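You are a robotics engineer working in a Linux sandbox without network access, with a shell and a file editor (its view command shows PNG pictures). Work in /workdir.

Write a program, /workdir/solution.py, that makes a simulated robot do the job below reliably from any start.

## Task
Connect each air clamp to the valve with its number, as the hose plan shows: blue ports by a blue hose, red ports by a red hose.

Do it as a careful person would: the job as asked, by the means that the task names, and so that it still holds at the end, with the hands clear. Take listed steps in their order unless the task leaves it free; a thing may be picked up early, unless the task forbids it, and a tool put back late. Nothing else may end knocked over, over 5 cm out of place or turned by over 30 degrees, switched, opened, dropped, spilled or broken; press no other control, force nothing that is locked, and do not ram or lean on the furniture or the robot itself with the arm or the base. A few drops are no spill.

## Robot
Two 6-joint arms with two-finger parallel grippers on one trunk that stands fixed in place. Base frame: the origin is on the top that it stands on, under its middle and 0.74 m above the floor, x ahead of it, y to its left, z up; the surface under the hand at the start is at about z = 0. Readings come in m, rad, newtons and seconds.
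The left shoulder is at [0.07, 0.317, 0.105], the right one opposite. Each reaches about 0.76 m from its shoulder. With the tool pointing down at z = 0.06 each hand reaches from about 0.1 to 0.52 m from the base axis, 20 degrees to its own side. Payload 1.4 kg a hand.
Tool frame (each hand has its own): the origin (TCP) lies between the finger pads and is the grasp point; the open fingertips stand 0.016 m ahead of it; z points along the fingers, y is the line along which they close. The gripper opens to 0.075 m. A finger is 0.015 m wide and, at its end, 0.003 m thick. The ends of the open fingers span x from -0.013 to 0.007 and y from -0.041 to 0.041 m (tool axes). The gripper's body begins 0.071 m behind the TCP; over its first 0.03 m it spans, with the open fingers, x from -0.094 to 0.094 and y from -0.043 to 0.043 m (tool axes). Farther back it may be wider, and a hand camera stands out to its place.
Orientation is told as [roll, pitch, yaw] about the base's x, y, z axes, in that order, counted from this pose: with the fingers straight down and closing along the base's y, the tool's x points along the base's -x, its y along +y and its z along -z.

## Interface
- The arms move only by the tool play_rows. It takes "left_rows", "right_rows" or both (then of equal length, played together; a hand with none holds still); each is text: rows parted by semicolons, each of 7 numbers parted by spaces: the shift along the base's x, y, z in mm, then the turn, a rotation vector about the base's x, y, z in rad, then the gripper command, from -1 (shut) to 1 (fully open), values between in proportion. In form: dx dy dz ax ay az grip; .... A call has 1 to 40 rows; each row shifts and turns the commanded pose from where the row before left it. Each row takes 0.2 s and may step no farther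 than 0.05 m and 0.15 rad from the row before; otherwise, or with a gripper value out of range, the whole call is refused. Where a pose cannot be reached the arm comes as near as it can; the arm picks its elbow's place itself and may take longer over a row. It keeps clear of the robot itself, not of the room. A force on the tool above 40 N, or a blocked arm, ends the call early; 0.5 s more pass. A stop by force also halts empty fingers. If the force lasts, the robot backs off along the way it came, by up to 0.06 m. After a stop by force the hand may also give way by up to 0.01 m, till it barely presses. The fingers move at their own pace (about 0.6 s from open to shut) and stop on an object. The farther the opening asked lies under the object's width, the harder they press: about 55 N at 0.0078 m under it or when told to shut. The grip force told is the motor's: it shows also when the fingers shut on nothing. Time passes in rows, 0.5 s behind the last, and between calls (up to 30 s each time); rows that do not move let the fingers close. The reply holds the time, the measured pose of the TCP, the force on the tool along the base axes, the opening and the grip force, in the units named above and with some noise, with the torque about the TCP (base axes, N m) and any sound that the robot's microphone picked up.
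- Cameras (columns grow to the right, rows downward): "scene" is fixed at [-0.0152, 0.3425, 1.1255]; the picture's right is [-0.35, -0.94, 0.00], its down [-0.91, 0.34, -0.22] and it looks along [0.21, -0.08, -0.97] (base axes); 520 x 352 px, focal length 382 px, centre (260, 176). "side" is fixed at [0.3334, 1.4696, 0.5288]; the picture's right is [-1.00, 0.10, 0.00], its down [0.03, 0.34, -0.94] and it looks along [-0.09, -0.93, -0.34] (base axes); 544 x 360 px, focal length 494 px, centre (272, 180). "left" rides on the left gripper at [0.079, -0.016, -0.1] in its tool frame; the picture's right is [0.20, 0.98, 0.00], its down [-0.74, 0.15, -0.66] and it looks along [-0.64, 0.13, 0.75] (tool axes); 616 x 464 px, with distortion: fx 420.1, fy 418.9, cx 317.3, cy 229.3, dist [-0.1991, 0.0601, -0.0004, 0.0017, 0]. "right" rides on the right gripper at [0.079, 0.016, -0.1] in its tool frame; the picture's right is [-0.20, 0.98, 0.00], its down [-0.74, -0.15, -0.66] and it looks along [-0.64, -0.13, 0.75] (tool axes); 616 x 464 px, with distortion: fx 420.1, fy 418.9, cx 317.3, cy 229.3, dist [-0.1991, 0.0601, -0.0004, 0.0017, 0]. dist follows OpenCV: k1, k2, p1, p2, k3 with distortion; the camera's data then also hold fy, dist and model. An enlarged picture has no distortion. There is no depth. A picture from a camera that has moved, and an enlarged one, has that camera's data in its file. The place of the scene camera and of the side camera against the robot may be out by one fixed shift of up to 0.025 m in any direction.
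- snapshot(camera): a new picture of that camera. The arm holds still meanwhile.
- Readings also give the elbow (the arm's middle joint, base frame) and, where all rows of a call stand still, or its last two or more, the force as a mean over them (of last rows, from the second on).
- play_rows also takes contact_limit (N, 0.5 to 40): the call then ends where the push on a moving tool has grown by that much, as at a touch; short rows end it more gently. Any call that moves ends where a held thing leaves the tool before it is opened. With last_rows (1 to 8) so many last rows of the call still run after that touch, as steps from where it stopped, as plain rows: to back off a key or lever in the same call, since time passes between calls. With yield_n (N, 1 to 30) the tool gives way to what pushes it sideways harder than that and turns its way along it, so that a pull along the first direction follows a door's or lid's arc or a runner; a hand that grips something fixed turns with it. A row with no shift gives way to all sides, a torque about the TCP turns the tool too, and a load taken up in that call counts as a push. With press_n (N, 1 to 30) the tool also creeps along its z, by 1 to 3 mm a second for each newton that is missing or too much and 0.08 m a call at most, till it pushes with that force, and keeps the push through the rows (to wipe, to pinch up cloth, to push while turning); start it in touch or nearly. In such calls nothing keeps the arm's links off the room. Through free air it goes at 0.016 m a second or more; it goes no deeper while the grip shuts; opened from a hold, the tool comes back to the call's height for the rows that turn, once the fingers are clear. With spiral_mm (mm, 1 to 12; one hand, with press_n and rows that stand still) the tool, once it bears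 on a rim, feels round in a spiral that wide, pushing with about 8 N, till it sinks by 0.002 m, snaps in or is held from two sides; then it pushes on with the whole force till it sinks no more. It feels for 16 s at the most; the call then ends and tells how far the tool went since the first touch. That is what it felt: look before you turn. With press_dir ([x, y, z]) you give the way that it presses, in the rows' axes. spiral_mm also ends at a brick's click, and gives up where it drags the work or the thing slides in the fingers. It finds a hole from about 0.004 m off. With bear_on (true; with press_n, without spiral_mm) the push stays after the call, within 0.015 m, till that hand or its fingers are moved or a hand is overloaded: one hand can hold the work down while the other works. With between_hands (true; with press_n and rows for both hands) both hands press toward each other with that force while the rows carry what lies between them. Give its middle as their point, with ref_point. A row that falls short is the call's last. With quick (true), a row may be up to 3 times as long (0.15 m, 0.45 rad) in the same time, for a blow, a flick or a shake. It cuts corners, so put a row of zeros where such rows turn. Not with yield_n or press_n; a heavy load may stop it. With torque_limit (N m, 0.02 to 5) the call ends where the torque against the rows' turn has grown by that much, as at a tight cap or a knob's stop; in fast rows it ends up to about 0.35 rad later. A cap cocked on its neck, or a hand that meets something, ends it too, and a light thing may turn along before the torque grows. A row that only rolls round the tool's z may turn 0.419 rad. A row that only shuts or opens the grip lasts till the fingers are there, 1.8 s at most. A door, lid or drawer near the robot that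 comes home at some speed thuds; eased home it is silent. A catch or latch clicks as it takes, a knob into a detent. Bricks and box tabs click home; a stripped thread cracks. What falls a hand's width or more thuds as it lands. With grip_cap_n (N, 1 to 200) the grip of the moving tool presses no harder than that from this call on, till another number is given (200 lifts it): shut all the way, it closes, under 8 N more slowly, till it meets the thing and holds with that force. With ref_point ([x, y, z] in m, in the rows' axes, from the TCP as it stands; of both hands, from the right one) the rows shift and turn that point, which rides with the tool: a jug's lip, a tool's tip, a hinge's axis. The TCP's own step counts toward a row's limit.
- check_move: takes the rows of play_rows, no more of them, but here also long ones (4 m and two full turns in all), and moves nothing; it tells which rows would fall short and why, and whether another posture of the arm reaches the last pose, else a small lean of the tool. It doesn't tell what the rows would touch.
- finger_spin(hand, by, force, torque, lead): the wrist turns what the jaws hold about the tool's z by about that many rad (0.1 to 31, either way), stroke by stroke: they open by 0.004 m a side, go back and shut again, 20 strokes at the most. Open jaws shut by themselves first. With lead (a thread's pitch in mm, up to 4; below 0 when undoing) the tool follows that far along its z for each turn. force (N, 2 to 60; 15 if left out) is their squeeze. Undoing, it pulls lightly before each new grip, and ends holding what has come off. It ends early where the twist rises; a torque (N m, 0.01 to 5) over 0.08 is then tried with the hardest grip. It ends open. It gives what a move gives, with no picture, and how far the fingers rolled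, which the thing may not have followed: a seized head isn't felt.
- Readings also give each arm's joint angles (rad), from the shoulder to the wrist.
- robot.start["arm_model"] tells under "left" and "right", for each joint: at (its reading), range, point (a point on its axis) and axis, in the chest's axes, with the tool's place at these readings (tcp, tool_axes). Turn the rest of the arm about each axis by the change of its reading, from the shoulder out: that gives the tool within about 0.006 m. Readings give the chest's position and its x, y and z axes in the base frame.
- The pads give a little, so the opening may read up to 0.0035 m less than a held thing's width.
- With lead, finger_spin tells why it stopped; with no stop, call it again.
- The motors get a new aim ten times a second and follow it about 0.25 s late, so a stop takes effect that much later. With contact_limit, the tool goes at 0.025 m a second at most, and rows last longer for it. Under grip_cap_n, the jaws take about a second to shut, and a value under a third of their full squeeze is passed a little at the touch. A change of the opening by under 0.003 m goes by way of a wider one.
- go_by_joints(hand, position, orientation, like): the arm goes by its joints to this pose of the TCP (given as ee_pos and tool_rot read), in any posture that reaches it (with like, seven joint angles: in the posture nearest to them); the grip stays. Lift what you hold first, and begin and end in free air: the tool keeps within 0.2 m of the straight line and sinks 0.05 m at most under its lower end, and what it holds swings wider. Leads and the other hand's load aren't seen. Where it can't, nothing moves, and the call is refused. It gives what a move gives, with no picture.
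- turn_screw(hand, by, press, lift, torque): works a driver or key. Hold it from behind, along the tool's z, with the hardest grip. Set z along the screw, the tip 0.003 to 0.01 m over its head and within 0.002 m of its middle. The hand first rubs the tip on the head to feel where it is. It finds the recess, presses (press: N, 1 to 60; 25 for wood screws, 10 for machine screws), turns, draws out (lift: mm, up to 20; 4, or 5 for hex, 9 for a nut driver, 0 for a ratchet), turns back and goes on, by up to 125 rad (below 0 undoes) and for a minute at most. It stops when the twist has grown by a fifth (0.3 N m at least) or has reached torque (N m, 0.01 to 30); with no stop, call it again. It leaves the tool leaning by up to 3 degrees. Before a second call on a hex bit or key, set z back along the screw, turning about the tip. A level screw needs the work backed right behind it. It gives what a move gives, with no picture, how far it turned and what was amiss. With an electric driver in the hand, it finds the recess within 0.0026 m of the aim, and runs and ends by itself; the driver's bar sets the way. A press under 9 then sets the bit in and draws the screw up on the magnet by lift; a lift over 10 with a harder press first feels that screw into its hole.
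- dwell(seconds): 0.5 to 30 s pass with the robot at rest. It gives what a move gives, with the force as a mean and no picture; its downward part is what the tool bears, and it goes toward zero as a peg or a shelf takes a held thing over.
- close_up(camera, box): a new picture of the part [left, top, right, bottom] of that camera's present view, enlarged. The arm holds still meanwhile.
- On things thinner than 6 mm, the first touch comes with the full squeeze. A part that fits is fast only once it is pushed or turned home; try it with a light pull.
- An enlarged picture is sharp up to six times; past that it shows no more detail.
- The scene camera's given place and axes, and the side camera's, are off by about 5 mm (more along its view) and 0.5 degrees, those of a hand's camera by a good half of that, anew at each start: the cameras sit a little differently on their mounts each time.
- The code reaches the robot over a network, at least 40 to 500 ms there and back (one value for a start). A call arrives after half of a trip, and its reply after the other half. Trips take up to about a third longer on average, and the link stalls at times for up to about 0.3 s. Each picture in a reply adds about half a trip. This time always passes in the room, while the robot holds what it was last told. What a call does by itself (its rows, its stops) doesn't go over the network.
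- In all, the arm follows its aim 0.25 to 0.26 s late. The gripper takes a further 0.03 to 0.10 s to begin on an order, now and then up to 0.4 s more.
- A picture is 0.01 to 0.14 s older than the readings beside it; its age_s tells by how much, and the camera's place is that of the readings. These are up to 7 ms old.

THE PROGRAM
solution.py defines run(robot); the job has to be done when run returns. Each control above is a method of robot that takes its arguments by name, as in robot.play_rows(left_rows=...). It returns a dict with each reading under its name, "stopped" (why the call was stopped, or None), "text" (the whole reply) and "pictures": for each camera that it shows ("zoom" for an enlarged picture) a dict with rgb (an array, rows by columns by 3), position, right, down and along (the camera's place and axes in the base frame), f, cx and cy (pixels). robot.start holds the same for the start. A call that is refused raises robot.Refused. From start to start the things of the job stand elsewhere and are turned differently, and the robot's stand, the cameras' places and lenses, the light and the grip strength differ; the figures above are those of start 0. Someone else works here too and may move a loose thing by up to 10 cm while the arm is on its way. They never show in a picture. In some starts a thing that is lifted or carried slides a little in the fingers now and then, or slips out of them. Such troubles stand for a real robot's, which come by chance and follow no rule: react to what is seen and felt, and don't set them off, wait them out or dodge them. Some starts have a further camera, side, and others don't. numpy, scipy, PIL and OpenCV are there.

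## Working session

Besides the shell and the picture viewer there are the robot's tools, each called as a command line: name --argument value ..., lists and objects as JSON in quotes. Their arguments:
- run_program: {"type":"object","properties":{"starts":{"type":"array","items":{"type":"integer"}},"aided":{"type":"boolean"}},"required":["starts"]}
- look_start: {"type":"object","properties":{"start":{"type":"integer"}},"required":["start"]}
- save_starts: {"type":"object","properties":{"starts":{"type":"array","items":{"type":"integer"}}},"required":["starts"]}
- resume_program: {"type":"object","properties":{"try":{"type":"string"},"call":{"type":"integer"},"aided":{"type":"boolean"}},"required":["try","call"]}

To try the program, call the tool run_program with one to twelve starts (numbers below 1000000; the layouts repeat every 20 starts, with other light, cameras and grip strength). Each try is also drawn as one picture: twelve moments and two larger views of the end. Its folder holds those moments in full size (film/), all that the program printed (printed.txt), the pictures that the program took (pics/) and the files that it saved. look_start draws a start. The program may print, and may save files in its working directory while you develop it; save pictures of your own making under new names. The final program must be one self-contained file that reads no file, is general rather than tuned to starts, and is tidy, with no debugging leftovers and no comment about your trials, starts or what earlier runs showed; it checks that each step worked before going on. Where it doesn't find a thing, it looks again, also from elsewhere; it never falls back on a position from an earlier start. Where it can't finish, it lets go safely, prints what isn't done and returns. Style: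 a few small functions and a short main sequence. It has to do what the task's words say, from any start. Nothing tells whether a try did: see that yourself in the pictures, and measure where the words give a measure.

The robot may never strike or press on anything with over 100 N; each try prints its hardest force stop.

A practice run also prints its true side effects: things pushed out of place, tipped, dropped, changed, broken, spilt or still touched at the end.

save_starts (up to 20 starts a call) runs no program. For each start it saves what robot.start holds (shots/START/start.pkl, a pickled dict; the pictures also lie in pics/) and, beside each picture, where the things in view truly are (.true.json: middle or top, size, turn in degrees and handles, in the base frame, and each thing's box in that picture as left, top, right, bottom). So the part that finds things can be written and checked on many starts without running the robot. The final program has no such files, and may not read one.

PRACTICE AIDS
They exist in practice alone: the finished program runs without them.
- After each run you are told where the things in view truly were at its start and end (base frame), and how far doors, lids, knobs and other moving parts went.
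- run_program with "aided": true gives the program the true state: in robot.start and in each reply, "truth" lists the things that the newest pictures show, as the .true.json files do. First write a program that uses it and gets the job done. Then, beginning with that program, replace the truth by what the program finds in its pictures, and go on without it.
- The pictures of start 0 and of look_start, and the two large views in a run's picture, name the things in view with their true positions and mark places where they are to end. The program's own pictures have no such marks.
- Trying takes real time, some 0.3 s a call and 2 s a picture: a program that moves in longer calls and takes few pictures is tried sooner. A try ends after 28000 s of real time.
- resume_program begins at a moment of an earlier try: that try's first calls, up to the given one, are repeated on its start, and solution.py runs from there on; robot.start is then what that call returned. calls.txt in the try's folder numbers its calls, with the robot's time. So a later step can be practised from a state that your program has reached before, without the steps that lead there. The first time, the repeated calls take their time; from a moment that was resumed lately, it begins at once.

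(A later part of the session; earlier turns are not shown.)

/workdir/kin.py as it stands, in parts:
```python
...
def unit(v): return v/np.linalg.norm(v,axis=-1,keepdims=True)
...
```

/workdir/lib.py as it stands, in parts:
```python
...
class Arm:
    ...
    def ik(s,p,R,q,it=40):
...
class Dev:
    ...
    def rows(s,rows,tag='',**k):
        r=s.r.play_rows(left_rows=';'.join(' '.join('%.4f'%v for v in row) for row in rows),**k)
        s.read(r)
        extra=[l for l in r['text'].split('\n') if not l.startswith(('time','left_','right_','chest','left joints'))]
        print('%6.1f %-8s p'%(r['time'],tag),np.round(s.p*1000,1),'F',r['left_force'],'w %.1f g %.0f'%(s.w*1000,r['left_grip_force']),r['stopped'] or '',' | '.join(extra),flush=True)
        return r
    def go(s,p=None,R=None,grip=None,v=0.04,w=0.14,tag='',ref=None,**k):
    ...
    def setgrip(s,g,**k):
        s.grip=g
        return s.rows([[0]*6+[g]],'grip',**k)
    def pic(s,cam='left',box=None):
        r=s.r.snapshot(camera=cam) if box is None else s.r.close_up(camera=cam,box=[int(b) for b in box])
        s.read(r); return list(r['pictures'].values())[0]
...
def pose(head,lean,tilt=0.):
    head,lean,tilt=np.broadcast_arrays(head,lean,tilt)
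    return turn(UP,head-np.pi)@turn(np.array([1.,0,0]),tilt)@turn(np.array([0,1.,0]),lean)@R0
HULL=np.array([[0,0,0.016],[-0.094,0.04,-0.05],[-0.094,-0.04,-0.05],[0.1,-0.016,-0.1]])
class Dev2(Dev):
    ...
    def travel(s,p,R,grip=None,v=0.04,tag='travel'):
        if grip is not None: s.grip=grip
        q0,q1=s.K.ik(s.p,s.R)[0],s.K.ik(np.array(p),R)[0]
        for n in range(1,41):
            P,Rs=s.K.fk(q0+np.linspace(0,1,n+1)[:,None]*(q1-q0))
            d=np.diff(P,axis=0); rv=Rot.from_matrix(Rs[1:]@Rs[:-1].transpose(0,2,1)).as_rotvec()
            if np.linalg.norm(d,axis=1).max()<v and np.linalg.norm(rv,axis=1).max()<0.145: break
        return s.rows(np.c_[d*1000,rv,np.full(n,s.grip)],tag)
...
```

View /workdir/tmp/a.png

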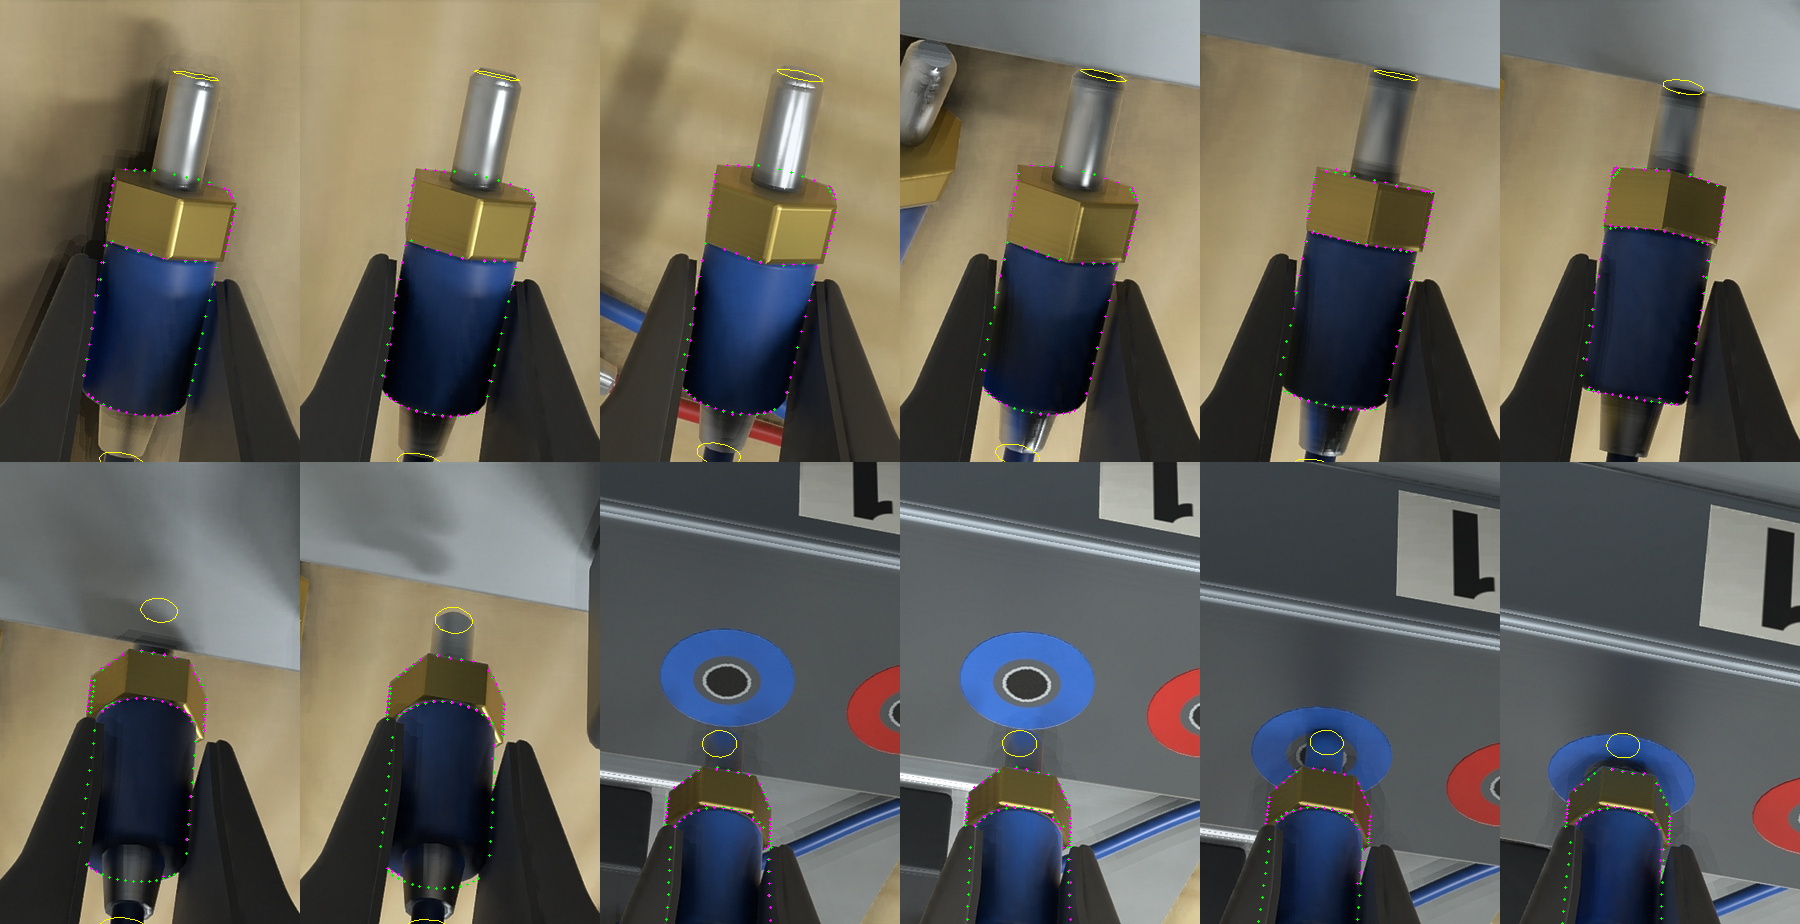

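```bash
cd /workdir; ls; cat lib.py; cat kin.py
```

```text
__pycache__
ba.py
kin.py
last.sh
lib.py
mont.py
pf.py
pics
runs
shots
solution.py
start0
tmp
import numpy as np, cv2, json, pickle
from scipy.spatial.transform import Rotation as Rot
R0=np.diag([-1.,1,-1])
def loadpic(path):
    p=json.load(open(path.replace('.png','.json')))
    p={k:(np.array(v) if isinstance(v,list) else v) for k,v in p.items()}
    p['rgb']=cv2.imread(path)[:,:,::-1].copy()
    return p
def project(p,X):
    X=np.asarray(X,float); d=X-p['position']
    z=d@p['along']; x=d@p['right']/z; y=d@p['down']/z
    if 'dist' in p:
        k1,k2,p1,p2,k3=p['dist']; r2=x*x+y*y; s=1+k1*r2+k2*r2*r2
        x,y=x*s+2*p1*x*y+p2*(r2+2*x*x), y*s+p1*(r2+2*y*y)+2*p2*x*y
    return np.stack([p['f']*x+p['cx'],p.get('fy',p['f'])*y+p['cy']],-1)
def rectify(p,o,u,v,w,h,res):
    a,b=np.meshgrid(np.arange(w)*res,np.arange(h)*res)
    X=np.array(o)+a[...,None]*np.array(u)+b[...,None]*np.array(v)
    m=project(p,X).astype(np.float32)
    return cv2.remap(p['rgb'],m[...,0],m[...,1],cv2.INTER_CUBIC)
def toolR(rpy): return Rot.from_euler('xyz',rpy).as_matrix()@R0
class Arm:
    def __init__(s,m,chest=(0,0,0.105)):
        k=[0,1,3,4,5,6]
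        s.at=np.array(m['at'])[k]; s.rng=np.array(m['range'])[k]; s.pt=np.array(m['point'])[k]+chest; s.ax=np.array(m['axis'])[k]
        s.ax/=np.linalg.norm(s.ax,axis=1)[:,None]
        s.tcp=np.array(m['tcp'])+chest; s.R=Rot.from_matrix(np.array(m['tool_axes']).T).as_matrix()
    def fk(s,q):
        R=np.eye(3); t=np.zeros(3); P=[];A=[]
        for i in range(6):
            P.append(R@s.pt[i]+t); A.append(R@s.ax[i])
            Ri=cv2.Rodrigues(s.ax[i]*(q[i]-s.at[i]))[0]
            t=R@(s.pt[i]-Ri@s.pt[i])+t; R=R@Ri
        return R@s.tcp+t,R@s.R,np.array(P),np.array(A)
    def ik(s,p,R,q,it=40):
        q=np.array(q,float)
        for _ in range(it):
            pp,RR,P,A=s.fk(q)
            e=np.r_[p-pp,0.2*cv2.Rodrigues(R@RR.T)[0].ravel()]
            if np.linalg.norm(e)<2e-4: break
            J=np.vstack([np.cross(A,pp-P).T,0.2*A.T])
            dq=np.linalg.solve(J.T@J+1e-4*np.eye(6),J.T@e)
            q=q+dq*min(1,0.5/np.abs(dq).max())
        return q,np.linalg.norm(e),np.minimum(q-s.rng[:,0],s.rng[:,1]-q)
def Rtool(head,beta):
    """head: world direction of the tool's +x (camera side); beta: fingers lean toward it."""
    h=np.array([np.cos(head),np.sin(head),0]); d=np.array([0,0,-1.])
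    z=np.cos(beta)*d+np.sin(beta)*h; x=np.cos(beta)*h-np.sin(beta)*d
    return np.stack([x,np.cross(z,x),z],1)

class Dev:
    def __init__(s,robot):
        s.r=robot; s.last=robot.start; s.grip=1; s.cams={}
        s.read(robot.start)
    def read(s,r):
        if 'left_ee_pos' in r:
            s.last=r; s.p=np.array(r['left_ee_pos']); s.R=toolR(r['left_tool_rot'])
            s.w=r['left_gripper_width']
        if 'truth' in r: s.truth=r['truth']
    def rows(s,rows,tag='',**k):
        r=s.r.play_rows(left_rows=';'.join(' '.join('%.4f'%v for v in row) for row in rows),**k)
        s.read(r)
        extra=[l for l in r['text'].split('\n') if not l.startswith(('time','left_','right_','chest','left joints'))]
        print('%6.1f %-8s p'%(r['time'],tag),np.round(s.p*1000,1),'F',r['left_force'],'w %.1f g %.0f'%(s.w*1000,r['left_grip_force']),r['stopped'] or '',' | '.join(extra),flush=True)
        return r
    def go(s,p=None,R=None,grip=None,v=0.04,w=0.14,tag='',ref=None,**k):
        p=s.p if p is None else np.array(p,float); R=s.R if R is None else R
        if grip is not None: s.grip=grip
        rv=Rot.from_matrix(R@s.R.T).as_rotvec(); d=p-s.p
        if ref is not None:
            d=p-(s.p+s.R@ref); k['ref_point']=[float(x) for x in s.R@ref]
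        n=int(max(1,np.ceil(np.linalg.norm(d)/v),np.ceil(np.linalg.norm(rv)/w)))
        n=min(n,40)
        return s.rows([list(d/n*1000)+list(rv/n)+[s.grip]]*n,tag,**k)
    def setgrip(s,g,**k):
        s.grip=g
        return s.rows([[0]*6+[g]],'grip',**k)
    def pic(s,cam='left',box=None):
        r=s.r.snapshot(camera=cam) if box is None else s.r.close_up(camera=cam,box=[int(b) for b in box])
        s.read(r); return list(r['pictures'].values())[0]
    def view(s,cam,X=None,half=0.05):
        c=CAMS[cam]; X=s.p if X is None else X
        u=project(c,X); h=c['f']*half/np.linalg.norm(X-c['position'])
        return s.pic(cam,[u[0]-1.5*h,u[1]-h,u[0]+1.5*h,u[1]+h])
    def near(s):
        t=[t for t in s.truth if 'plug' in t['name']]
        if not t: return None
        t=min(t,key=lambda t:np.linalg.norm(np.array(t['centre'])-s.p))
        print('   truth',{k:v for k,v in t.items() if k in('centre','yaw','tilt')},'in tool',np.round(s.R.T@(np.array(t['centre'])-s.p)*1000,1))
        return t
CAMS={}
def setcams(start):
    d=pickle.load(open(f'/workdir/shots/{start}/start.pkl','rb'))
    CAMS.update(d['pictures'])
def opening(w): return w/0.075*2-1

from kin import *
def pose(head,lean,tilt=0.):
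    head,lean,tilt=np.broadcast_arrays(head,lean,tilt)
    return turn(UP,head-np.pi)@turn(np.array([1.,0,0]),tilt)@turn(np.array([0,1.,0]),lean)@R0
HULL=np.array([[0,0,0.016],[-0.094,0.04,-0.05],[-0.094,-0.04,-0.05],[0.1,-0.016,-0.1]])
class Dev2(Dev):
    def __init__(s,robot,first=None):
        Dev.__init__(s,robot); st=first or robot.start
        s.K=Kin(st); c=st['pictures']['left']; R=toolR(st['left_tool_rot'])
        s.camp=R.T@(c['position']-st['left_ee_pos']); s.camR=R.T@np.stack([c['right'],c['down'],c['along']],1)
    def travel(s,p,R,grip=None,v=0.04,tag='travel'):
        if grip is not None: s.grip=grip
        q0,q1=s.K.ik(s.p,s.R)[0],s.K.ik(np.array(p),R)[0]
        for n in range(1,41):
            P,Rs=s.K.fk(q0+np.linspace(0,1,n+1)[:,None]*(q1-q0))
            d=np.diff(P,axis=0); rv=Rot.from_matrix(Rs[1:]@Rs[:-1].transpose(0,2,1)).as_rotvec()
            if np.linalg.norm(d,axis=1).max()<v and np.linalg.norm(rv,axis=1).max()<0.145: break
        return s.rows(np.c_[d*1000,rv,np.full(n,s.grip)],tag)
    def look_at(s,X,dist=0.33,floor=0.14):
        h,b,g=np.radians(np.mgrid[0:360:15,-20:41:10,-30:31:15].reshape(3,-1))
        R=pose(h,b,g); ray=R@(s.camR@unit(np.array([0,-0.25,1])))
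        p=np.array(X)-dist*ray-R@s.camp
        q,m=s.K.ik(p,R); q0=s.K.ik(s.p,s.R)[0]
        low=(p[:,None]+HULL@R.transpose(0,2,1))[...,2].min(1)
        score=-ray[:,2]-0.03*np.abs(q-q0).max(1)-10*(m<0.05)-10*(low<floor)
        k=score.argmax(); print('look',np.degrees([h[k],b[k],g[k]]).round(),round(score[k],2))
        s.travel(p[k],R[k]); return s.pic()
import numpy as np, cv2
from scipy.spatial.transform import Rotation as Rot
UP=np.array([0.,0,1])
def unit(v): return v/np.linalg.norm(v,axis=-1,keepdims=True)
def dot(a,b): return (a*b).sum(-1)
def wrap(a): return (a+np.pi)%(2*np.pi)-np.pi
def turn(axis,angle): return Rot.from_rotvec(np.asarray(angle)[...,None]*axis).as_matrix()
class Kin:
    """Closed-form kinematics of the left arm."""
    def __init__(s,start):
        m=start['arm_model']['left']; keep=[0,1,3,4,5,6]; chest=np.array(start['chest position'])
        s.at,s.range=np.array(m['at'])[keep],np.array(m['range'])[keep]
        s.point,s.axis=np.array(m['point'])[keep]+chest,unit(np.array(m['axis'])[keep])
        s.tcp,s.R=np.array(m['tcp'])+chest,Rot.from_matrix(np.array(m['tool_axes']).T).as_matrix()
        P,A=s.point,s.axis
        wrist=P[4]+A[4]*dot(P[5]-P[4],A[4])
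        s.wrist=s.R.T@(wrist-s.tcp)
        s.link=np.array([dot(P[3]-wrist,A[4]),dot(P[3]-wrist,np.cross(A[4],A[3]))])
        s.lengths=np.linalg.norm(P[2]-P[1]),np.linalg.norm(P[3]-P[2])
        s.shoulder=np.linalg.norm((P[1]-P[0])[:2]),P[1][2]
        s.sign=np.array([A[0][2],1,1,1,1,1]); s.zero=0
        s.zero=s.at-s.raw(s.tcp,s.R)[0]
    def raw(s,p,R):
        w=p+R@s.wrist; d=w-s.point[0]; az=np.arctan2(d[...,1],d[...,0])
        out=np.stack([np.cos(az),np.sin(az),0*az],-1); side=np.cross(UP,out)
        x,z=R[...,0],R[...,2]
        a5=unit(np.cross(z,side))
        j4=w+s.link[0]*a5+s.link[1]*np.cross(a5,side)
        r,h=dot(j4-s.point[0],out)-s.shoulder[0],j4[...,2]-s.shoulder[1]
        l1,l2=s.lengths; c=(r*r+h*h-l1*l1-l2*l2)/(2*l1*l2)
        bend=np.arccos(np.clip(c,-1,1))
        upper=np.arctan2(r,h)-np.arctan2(l2*np.sin(bend),l1+l2*np.cos(bend))
        pitch=np.arctan2(-a5[...,2],dot(a5,out))
        q=np.stack([az,upper,bend,pitch-upper-bend,-np.arcsin(np.clip(dot(z,side),-1,1))*-1,np.arctan2(dot(np.cross(z,-a5),x)*-1,dot(-a5,x))],-1)
        return q*s.sign,1-c
    def ik(s,p,R):
        q,slack=s.raw(p,R); q=q+s.zero
        return q,np.minimum(np.minimum(q-s.range[:,0],s.range[:,1]-q).min(-1),slack-0.02)
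    def fk(s,q):
        p,R=np.broadcast_to(s.tcp,q.shape[:-1]+(3,)),s.R
        for i in range(5,-1,-1):
            T=turn(s.axis[i],q[...,i]-s.at[i])
            p,R=s.point[i]+(T@(p-s.point[i])[...,None])[...,0],T@R
        return p,R
if __name__=='__main__':
    import pickle
    d=pickle.load(open('shots/0/start.pkl','rb')); K=Kin(d)
    rng=np.random.default_rng(0)
    q=rng.uniform([-1.5,0,0.5,0,0.6,-1.8],[1.5,1.2,2,1.5,2.5,1.8],(5,6))
    p,R=K.fk(q); q2,m=K.ik(p,R); print(np.round(q2-q,4),K.zero,K.wrist,K.link,K.lengths,K.shoulder)
```

```bash
cd /workdir; cat pf.py; cat ba.py; cat mont.py; cat last.sh; cat solution.py
```

```text
from lib import *
from scipy.optimize import least_squares
from scipy.ndimage import map_coordinates
SH=dict(H=0.0095,R=0.0065,HR=0.0074,HL=0.007,fil=0.0004)
def tint(rgb,colour):
    r,g,b=np.moveaxis(rgb,-1,0)
    if colour=='red': return (r-np.maximum(g,b))/(r+12)-0.14
    if colour=='blue': return (b-np.maximum(r,0.9*g))/(b+12)
    return np.minimum((g-b)/(g+12),1.3*(g/(r+1)-0.45))
def sample(im,uv):
    uv=uv.astype(np.float32); sh=uv.shape[:-1]; uv=uv.reshape(-1,sh[-1],2)
    return cv2.remap(im,uv[...,0],uv[...,1],cv2.INTER_LINEAR,borderMode=cv2.BORDER_REPLICATE).reshape(sh+im.shape[2:])
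def outline(c,F,eye,S=SH):
    """outline in the plug's own frame (z to the nipple): points, tangents, outward, is-hex"""
    H,Rr=S['H'],S['R']; v=F.T@(eye-c); n=unit(v*[1,1,0]); t=np.cross(UP,n); k=Rr/np.linalg.norm(v[:2])
    out=[]
    for sg in(1,-1):
        out+=[(s*H*UP+Rr*(k*n+sg*t),UP,sg*t,0) for s in np.linspace(-.85,.85,9)]
    for w in np.linspace(-1.1,1.1,14):
        rim=np.cos(w)*n+np.sin(w)*t
        if v[2]<H+0.01: out.append((H*UP+Rr*rim,np.cross(UP,rim),UP,0))
        if v[2]<-H: rim=-rim
        out.append((-H*UP+(Rr-S['fil'])*rim,np.cross(UP,rim),-UP,0))
    w=np.arange(7)*np.pi/3; V=S['HR']*np.stack([np.cos(w),np.sin(w),0*w],1); mid=(V[1:]+V[:-1])/2
    seen=dot(mid,v-mid)>0; top=(H+S['HL'])*UP
    for i in range(6):
        for f in(0.2,0.4,0.6,0.8):
            p=V[i]+f*(V[i+1]-V[i])
            if seen[i]!=(v[2]>top[2]): out.append((p+top,V[i+1]-V[i],UP,1))
            if seen[i] and v[2]>=H+0.01 and abs(dot(p,t))<0.9*Rr: out.append((p+H*UP,V[i+1]-V[i],UP,0))
        if seen[i]!=seen[i-1]:
            out+=[(V[i]+(H+f*S['HL'])*UP,UP,V[i],1) for f in np.linspace(.15,.85,7)]
    P,T,N,hexa=map(np.array,zip(*out))
    return P,unit(T),unit(N),hexa==1
def edges(pic,img,colour,P,T,N,hexa,reach):
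    u=project(pic,P); n=unit(project(pic,P+1e-4*T)-u)[:,::-1]*[1,-1]
    n*=np.sign(dot(n,project(pic,P+1e-4*N)-u))[:,None]
    d=np.arange(-reach-3,reach+3.1,0.5); C=sample(img,u[:,None]+d[:,None]*n[:,None])
    step=np.linalg.norm(C[:,4:-8]-C[:,8:-4],axis=-1)
    S,B=tint(C,colour),tint(C,'brass')
    ok=np.where(hexa[:,None],(B[:,:-12]>0.22)&((B[:,12:]<0.75*B[:,:-12])|(C[:,12:,2]>1.4*C[:,:-12,2]+5)),(S[:,:-12]>0.15)&(S[:,12:]<0.12))
    d=d[6:-6]; sc=step*ok*np.exp(-(d/reach)**2); k=sc.argmax(1).clip(1,len(d)-2); i=np.arange(len(u))
    l,m,r=step[i,k-1],step[i,k],step[i,k+1]
    off=d[k]+0.25*((l-r)/np.minimum(l-2*m+r,-1e-6)).clip(-1,1)
    return u+off[:,None]*n,n,sc[i,k]>4
def frame(a,roll=0.):
    x=unit(np.cross(a,[0.3,0.8,0.5])); return np.stack([x,np.cross(a,x),a],1)@turn(UP,roll)
def fit1(pic,img,colour,c,F,prior,S,reaches):
    eye=pic['position']; px=pic['f']/np.linalg.norm(c-eye)/1000
    for reach in reaches:
        P,T,N,hexa=outline(c,F,eye,S)
        e,n,ok=edges(pic,img,colour,c+P@F.T,T@F.T,N@F.T,hexa,max(2,round(reach*px)))
        scale=max(0.15*reach,0.5/px)
        def res(x):
            c2,F2=c+x[:3]/1000,cv2.Rodrigues(x[3:]/57)[0]@F
            return np.r_[(dot(project(pic,c2+P@F2.T)-e,n)/px/scale)[ok],prior(c2,F2[:,2]),x/30]
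        x=np.zeros(6)
        for it in range(4):
            r=res(x); J=np.stack([res(x+0.01*d)-r for d in np.eye(6)],1)/0.01
            w=np.ones(len(r)); m=ok.sum(); w[:m]=1/(1+r[:m]**2)
            x-=np.linalg.solve(J.T@(J*w[:,None]),J.T@(w*r))
        c,F=c+x[:3]/1000,cv2.Rodrigues(x[3:]/57)[0]@F
    r=res(x)
    return (1/(1+(r[:m]/1.5)**2)).sum()-0.5*(r[m:]**2).sum(),c,F,e[ok]
def fit(pic,colour,c,a,prior,S=SH,show=None):
    img=cv2.GaussianBlur(pic['rgb'].astype(np.float32),(0,0),0.8)
    sc,c,F,e=max((fit1(pic,img,colour,c,frame(a,r),prior,S,(4,2.5,1.5,1,0.6,0.5)) for r in np.radians([0,15,30,45])),key=lambda t:t[0])
    if show is not None:
        for p in project(pic,c+outline(c,F,pic['position'],S)[0]@F.T): cv2.circle(show,tuple(int(v) for v in p.round()),1,(0,255,0),-1)
        for p in e: cv2.circle(show,tuple(int(v) for v in p.round()),1,(255,0,255),-1)
        for s_,r_ in((0.0285,0.0025),(-0.0185,0.0028)):
            w=np.linspace(0,6.3,30)[:,None]
            cv2.polylines(show,[project(pic,c+s_*F[:,2]+r_*(np.cos(w)*F[:,0]+np.sin(w)*F[:,1])).round().astype(np.int32)],False,(0,255,255))
    return c,F[:,2],sc
st=pickle.load(open('/workdir/shots/0/start.pkl','rb')); c=st['pictures']['left']; R=toolR(st['left_tool_rot'])
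camp=R.T@(c['position']-st['left_ee_pos']); camR=R.T@np.stack([c['right'],c['down'],c['along']],1)
def toolpic(f):
    p=loadpic('runs/'+f+'_zoom.png'); p.update(position=camp,right=camR[:,0],down=camR[:,1],along=camR[:,2]); return p
cases=[('005_start0/pics/019',70,0,10),('005_start0/pics/021',70,0,10),('006_start0/pics/038',75,0,10),('008_start0/pics/043',74,0,10),('008_start0/pics/052',59,0,10),('008_start0/pics/054',45,0,12),('008_start0/pics/057',22,-4,15),('008_start0/pics/061',22,-4,15),('010_start0/pics/071',22,-4,15),('010_start0/pics/075',22,-4,15),('010_start0/pics/077',22,-4,15),('010_start0/pics/081',22,-4,15)]
if __name__=='__main__':
    from mont import mont
    import time
    ims=[]
    for f,phi,x,z in cases:
        p=toolpic(f); show=p['rgb'][:,:,::-1].copy(); t=time.time()
        c0=np.array([x,0,z])/1000; a0=np.array([np.sin(np.radians(phi)),0,np.cos(np.radians(phi))])
        c,a,n=fit(p,'blue',c0,a0,lambda c,a:np.r_[(c-c0)/[0.008,0.002,0.008],(a-a0)/[0.3,0.03,0.3]],SH,show)
        print(f,phi,(c*1000).round(1),'phi %.1f out %.1f'%(np.degrees(np.arctan2(a[0],a[2])),np.degrees(a[1])),'tip',((c+0.0285*a)*1000).round(1),round(n),round(time.time()-t,2))
        ims.append(show[:,180:480])
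    mont(ims,6,1,'tmp/a.png')
from lib import *
import glob
from scipy.optimize import least_squares
from scipy import ndimage as ndi
def tint(rgb):
    f=rgb.astype(np.float32); r,g,b=f[...,0],f[...,1],f[...,2]
    return {'r':(r-np.maximum(g,b))/(r+10),'b':(b-np.maximum(r,g*0.9))/(b+10)}
def layout(a):
    pitch,xb,xr,cx1,cx2,yb,yr,zv,zc=a
    P=[];C=[]
    for i in range(4):
        for x,c in((xb,'b'),(xr,'r')): P.append([x,(1.5-i)*pitch,zv]);C.append(c)
    for x,s in((cx1,1),(cx2,1),(cx2,-1),(cx1,-1)):
        for y,c in((yb,'b'),(yr,'r')): P.append([x,s*y,zc]);C.append(c)
    return np.array(P),C
a0=np.array([0.065,0.112,0.146,0.01,-0.09,0.129,0.162,0.04,0.04])
def rings(p):
    res=0.0005; o=np.array([0.15,0.0,0.04])
    im=rectify(p,o,[1,0,0],[0,1,0],800,1000,res); T=tint(im); out=[]
    for c in 'rb':
        m=(T[c]>(0.4 if c=='r' else 0.3)).astype(np.uint8)
        cs,h=cv2.findContours(m,cv2.RETR_CCOMP,cv2.CHAIN_APPROX_NONE)
        for k,cn in enumerate(cs):
            if h[0][k][3]<0 and h[0][k][2]>=0 and len(cn)>60:
                e=cv2.fitEllipse(cn); A=cv2.contourArea(cn)
                if abs(A/(np.pi*e[1][0]*e[1][1]/4)-1)<0.01 and 36<e[1][0]<56 and e[1][1]/e[1][0]<1.2:
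                    X=o+[e[0][0]*res,e[0][1]*res,0]
                    out.append((c,X,project(p,X),np.mean(e[1])*res))
    return out
obs=[];pics=[]
P0,C=layout(a0); starts=[0,1,9,12]
files=[(k,f) for k,s in enumerate(starts) for f in sorted(glob.glob(f'runs/009_start{s}/pics/*.png')) if '/000_' not in f]+[(0,f'runs/002_start0/pics/00{i}_zoom.png') for i in (1,3,6)]
for k,f in files:
    p=loadpic(f); r=rings(p)
    if len(r)<4: continue
    W=P0+[0.35,0.25,0]; best=None
    for c,X,u,d in r:
        for j in range(16):
            sh=X-W[j]
            if C[j]!=c or np.linalg.norm(sh)>0.05: continue
            m=[(min((np.linalg.norm(W[i]+sh-X2),i) for i in range(16) if C[i]==c2),u2) for c2,X2,u2,_ in r]
            sc=sum(min(e[0],0.02) for e,_ in m)
            if best is None or sc<best[0]: best=sc,m,sh
    if best is None: continue
    m=[(i,u) for (e,i),u in best[1] if e<0.02]
    print(f[5:],len(r),len(m),(best[2]*1000).round(),'dia',np.round(np.median([x[3] for x in r])*1000,1))
    obs+=[(len(pics),k,i,u) for i,u in m]; pics.append((f,p))
def moved(p,x):
    q=dict(p); R=Rot.from_rotvec(x[:3]).as_matrix()
    for k in('right','down','along'): q[k]=R@p[k]
    q['position']=p['position']+x[3:]; return q
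def res(x):
    P,_=layout(x[:9]); pl=x[9:21].reshape(4,3); cs=x[21:].reshape(-1,6); out=[]
    qs=[moved(p,c) for (f,p),c in zip(pics,cs)]
    for n,k,i,u in obs: out+=list((project(qs[n],turn(UP,pl[k,2])@P[i]+[0.35+pl[k,0],0.25+pl[k,1],0])-u)/0.3)
    for (f,p),c in zip(pics,cs): out+=list(c/([0.04]*3+[0.008]*3 if 'left' in f else [0.006]*3+[0.005]*3))
    out.append((x[3]-0.01)/1e-4)
    return np.array(out)
x=np.r_[a0,np.zeros(12+6*len(pics))]
s=least_squares(res,x,loss='soft_l1',x_scale=0.01); x=s.x
print((x[:9]*1000).round(2)); print((x[9:21].reshape(4,3)*1000).round(1)); print('rms',np.sqrt(np.mean(s.fun[:2*len(obs)]**2))*0.3)
for (f,p),c in zip(pics,x[21:].reshape(-1,6)): print(f[9:],np.degrees(c[:3]).round(1),(c[3:]*1000).round(1))
import sys,cv2,numpy as np
def mont(files,cols,scale=1.0,out='tmp/m.png',label=True):
    ims=[]
    for f in files:
        im=cv2.imread(f) if isinstance(f,str) else f
        if im is None: continue
        im=cv2.resize(im,None,fx=scale,fy=scale,interpolation=cv2.INTER_CUBIC if scale>1 else cv2.INTER_AREA)
        if label and isinstance(f,str): cv2.putText(im,f[-28:],(3,14),0,0.45,(0,255,255),1)
        ims.append(im)
    h=max(i.shape[0] for i in ims); w=max(i.shape[1] for i in ims)
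    rows=(len(ims)+cols-1)//cols
    M=np.zeros((rows*h,cols*w,3),np.uint8)
    for k,i in enumerate(ims):
        M[k//cols*h:k//cols*h+i.shape[0],k%cols*w:k%cols*w+i.shape[1]]=i
    cv2.imwrite(out,M)
if __name__=='__main__':
    mont(sys.argv[4:],int(sys.argv[2]),float(sys.argv[3]),sys.argv[1])
#!/bin/bash
# usage: last.sh cols scale [skip] ; montage of the newest run's pictures
d=$(ls -d runs/*/ | sort | tail -1)
python3 mont.py tmp/a.png $1 $2 $(ls $d/pics/*.png | grep -v /000_ | tail -n ${3:-12})
import sys; sys.path.insert(0,'/workdir')
from lib import *
rad=np.radians
def run(robot):
    setcams(0); D=Dev2(robot,pickle.load(open('/workdir/shots/0/start.pkl','rb'))); D.grip=-1
    port=np.array([0.3594,0.3774,0.05])
    for i in range(7):
        D.go(D.p+[0,0,-0.004])
    D.view('side',port+[0,0,0.02],half=0.04); D.near()
    D.go(D.p+[0,0,0.028],v=0.01)
    for i in range(3):
        D.go(D.p+[0,0,0.005])
    D.view('side',port+[0,0,0.02],half=0.04); D.near()
    D.go(D.p+[0,0,-0.015])
    D.setgrip(opening(0.026))
    D.view('side',port+[0,0,0.02],half=0.04); D.near()
    D.go(D.p+[-0.02,0,0.09],v=0.015)
    D.view('side',port+[0,0,0.05],half=0.14); D.near()
    D.look_at([0.4,0.45,0],floor=0.17)
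    D.view('side',port+[0,0,0.05],half=0.14); D.near()
```

View /workdir/start0/pics/000_scene.png

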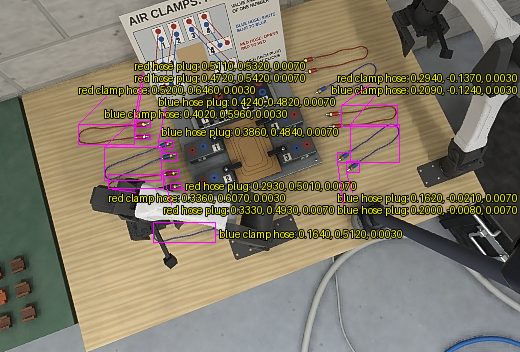

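```bash
cd /workdir; ls runs runs/009_start0/pics runs/002_start0/pics; python3 mont.py tmp/a.png 3 1 $(ls runs/009_start0/pics/*.png | grep -v /000_ | head -9)
```

```text
runs:
002_start0
003_start0
004_start0
005_start0
006_start0
007_start0
008_start0
009_start0
009_start1
009_start12
009_start9
010_start0
011_start0

runs/002_start0/pics:
000_left.json
000_left.png
000_right.json
000_right.png
000_scene.json
000_scene.png
000_side.json
000_side.png
001_zoom.json
001_zoom.png
002_zoom.json
002_zoom.png
003_zoom.json
003_zoom.png
004_zoom.json
004_zoom.png
005_zoom.json
005_zoom.png
006_zoom.json
006_zoom.png
007_left.json
007_left.png

runs/009_start0/pics:
000_left.json
000_left.png
000_right.json
000_right.png
000_scene.json
000_scene.png
000_side.json
000_side.png
004_left.json
004_left.png
006_left.json
006_left.png
009_left.json
009_left.png
011_left.json
011_left.png
014_left.json
014_left.png
015_zoom.json
015_zoom.png
```

View /workdir/tmp/a.png

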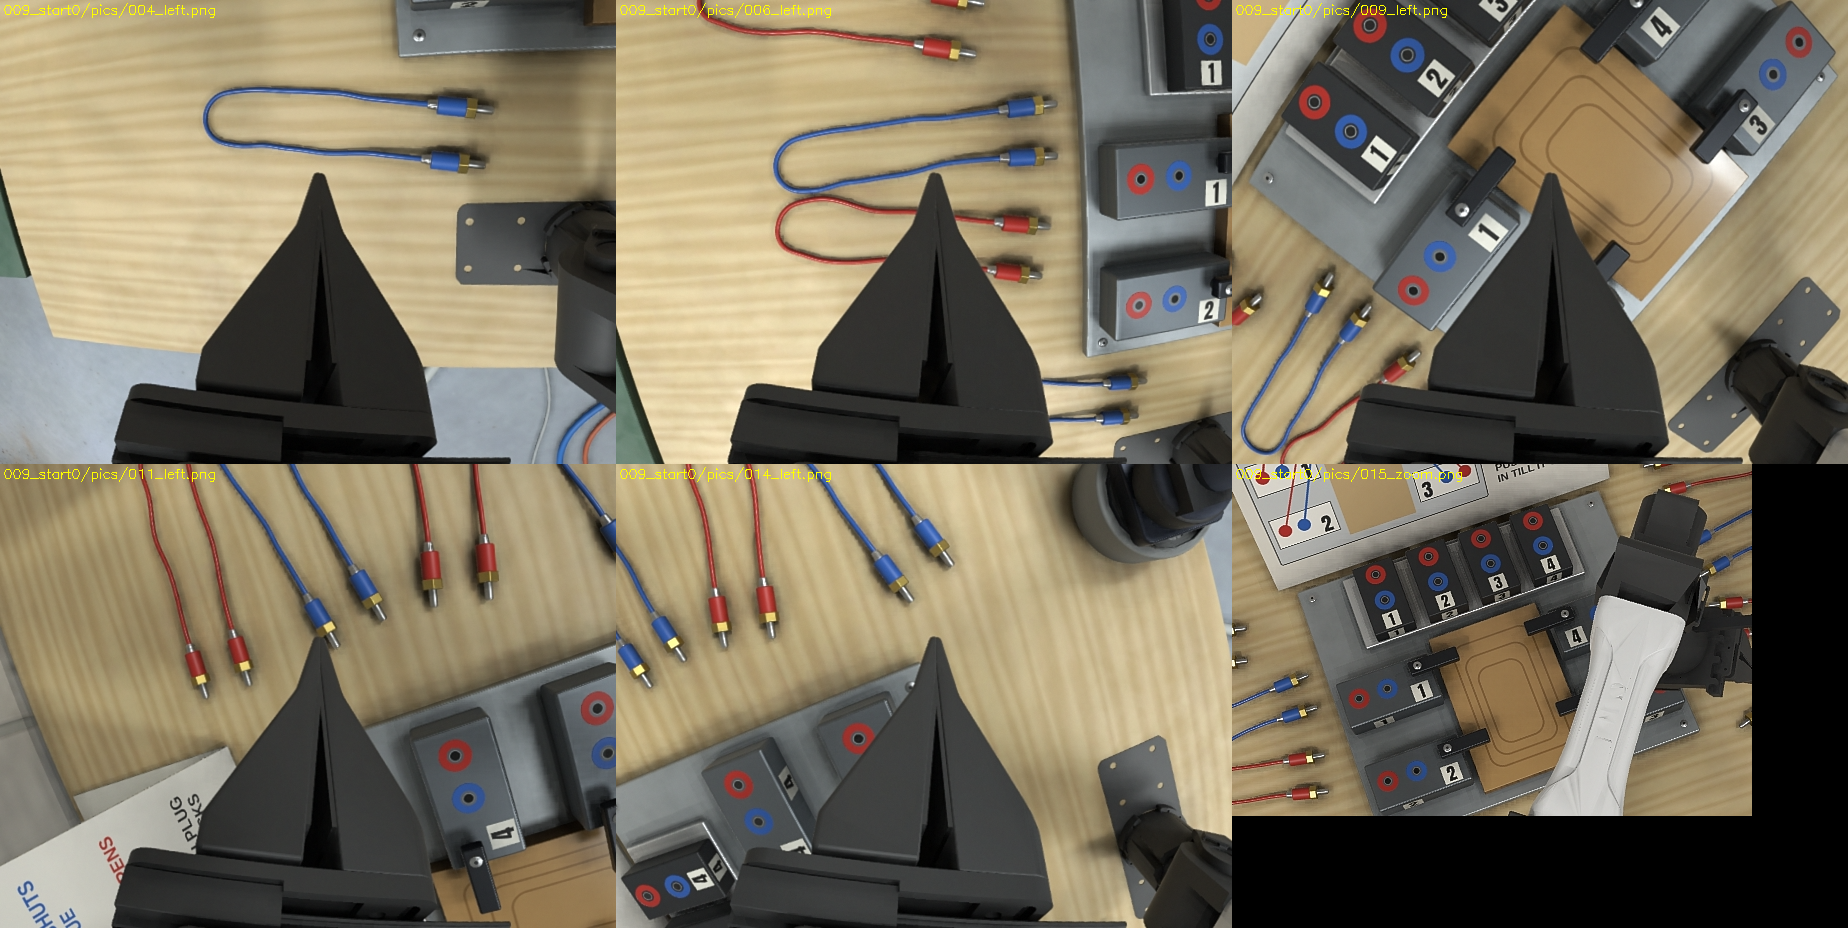

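```bash
cd /workdir; cat > solution.py <<'EOF'
import sys; sys.path.insert(0,'/workdir')
from lib import *
rad=np.radians
def run(robot):
    D=Dev2(robot); log=[]
    D.go(D.p+[0,0,0.12])
    D.setgrip(-1); p=D.pic(); log.append((p,dict(D.last,pictures=None))); D.setgrip(1)
    def shot(X,h,b,g,dist):
        R=pose(*rad([h,b,g])); ray=R@(D.camR@unit(np.array([0,-0.1,1])))
        p=np.array(X)-dist*ray-R@D.camp
        q,m=D.K.ik(p,R); low=(p+HULL@R.T)[:,2].min()
        if m<0.03 or low<0.075: print('skip',X,h,b,g,m,low); return
        D.travel(p,R); D.rows([[0]*6+[1]]); pic=D.pic(); log.append((pic,dict(D.last,pictures=None)))
    C=[0.37,0.25,0.045]; V=[0.45,0.27,0.045]; L=[0.33,0.37,0.045]; Rr=[0.33,0.13,0.045]
    for a in [(C,180,0,0,0.42),(C,270,10,0,0.38),(C,180,-20,0,0.35),(C,90,10,0,0.38),(C,130,20,20,0.35),(C,230,20,-20,0.35),
              (L,270,20,0,0.25),(L,270,-20,0,0.25),(L,220,-20,0,0.25),(V,180,-20,0,0.25),(V,250,-20,0,0.25),(V,110,-20,0,0.25),
              (Rr,90,-20,0,0.25),(Rr,90,20,0,0.25),(Rr,150,-20,0,0.25),(C,180,0,0,0.42),(L,270,-20,0,0.25),(V,180,-20,0,0.25),(Rr,90,-20,0,0.25)]:
        shot(*a)
    pickle.dump((robot.start,log),open('log.pkl','wb'))
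    sys.stdout.write('\n'*3)
EOF
python3 - <<'EOF'
import sys; sys.path.insert(0,'/workdir')
from lib import *
st=pickle.load(open('/workdir/shots/0/start.pkl','rb'))
print(st.keys()); print(st['arm_model']['left']); print({k:v for k,v in st['pictures']['left'].items() if k!='rgb'})
EOF
python3 mont.py tmp/a.png 5 0.7 $(for i in $(seq 0 19); do ls shots/$i/pics/*scene.png; done)
```

```text
dict_keys(['stopped', 'text', 'time', 'left_ee_pos', 'left_tool_rot', 'left_force', 'left_moment', 'left_gripper_width', 'left_grip_force', 'left_joint angles', 'left_elbow', 'right_ee_pos', 'right_tool_rot', 'right_force', 'right_moment', 'right_gripper_width', 'right_grip_force', 'right_joint angles', 'right_elbow', 'chest position', 'chest axes', 'pictures', 'arm_model'])
{'at': [-1.02992, 0.02199, 0.0, 1.76156, 1.35403, 1.57952, -1.02346], 'range': [[-2.58309, 3.01942], [-1.53589, 2.05949], [0.0, 0.0], [0.03491, 3.05433], [-1.53589, 1.53589], [0.03491, 3.10669], [-2.05949, 2.05949]], 'point': [[0.06, 0.3, -0.0409], [0.0703, 0.3171, 0.0], [0.0703, 0.3171, 0.0], [0.0733, 0.3221, 0.264], [0.2032, 0.5383, 0.2708], [0.2236, 0.5724, 0.197], [0.2031, 0.5388, 0.1616]], 'axis': [[0.0, 0.0, -1.0], [-0.8572, 0.5149, 0.0], [0.0, 0.0, 0.0], [-0.8572, 0.5149, 0.0], [-0.8572, 0.5149, 0.0], [0.5149, 0.8572, 0.0038], [0.0056, -0.0078, 1.0]], 'slides': [False, False, False, False, False, False, False], 'tcp': [0.1584, 0.5395, 0.0308], 'tool_axes': [[-1.0, -0.0065, 0.0055], [-0.0064, 1.0, 0.0078], [-0.0056, 0.0078, -1.0]]}
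{'position': array([0.0809, 0.5225, 0.2361]), 'right': array([-0.2076,  0.9781,  0.0088]), 'down': array([0.7419, 0.1516, 0.6532]), 'along': array([ 0.6376,  0.1422, -0.7571]), 'f': 420.1, 'cx': 317.3, 'cy': 229.3, 'fy': 418.9, 'dist': array([-0.1991,  0.0601, -0.0004,  0.0017,  0.    ]), 'model': 'radial', 'age_s': 0.024}
```

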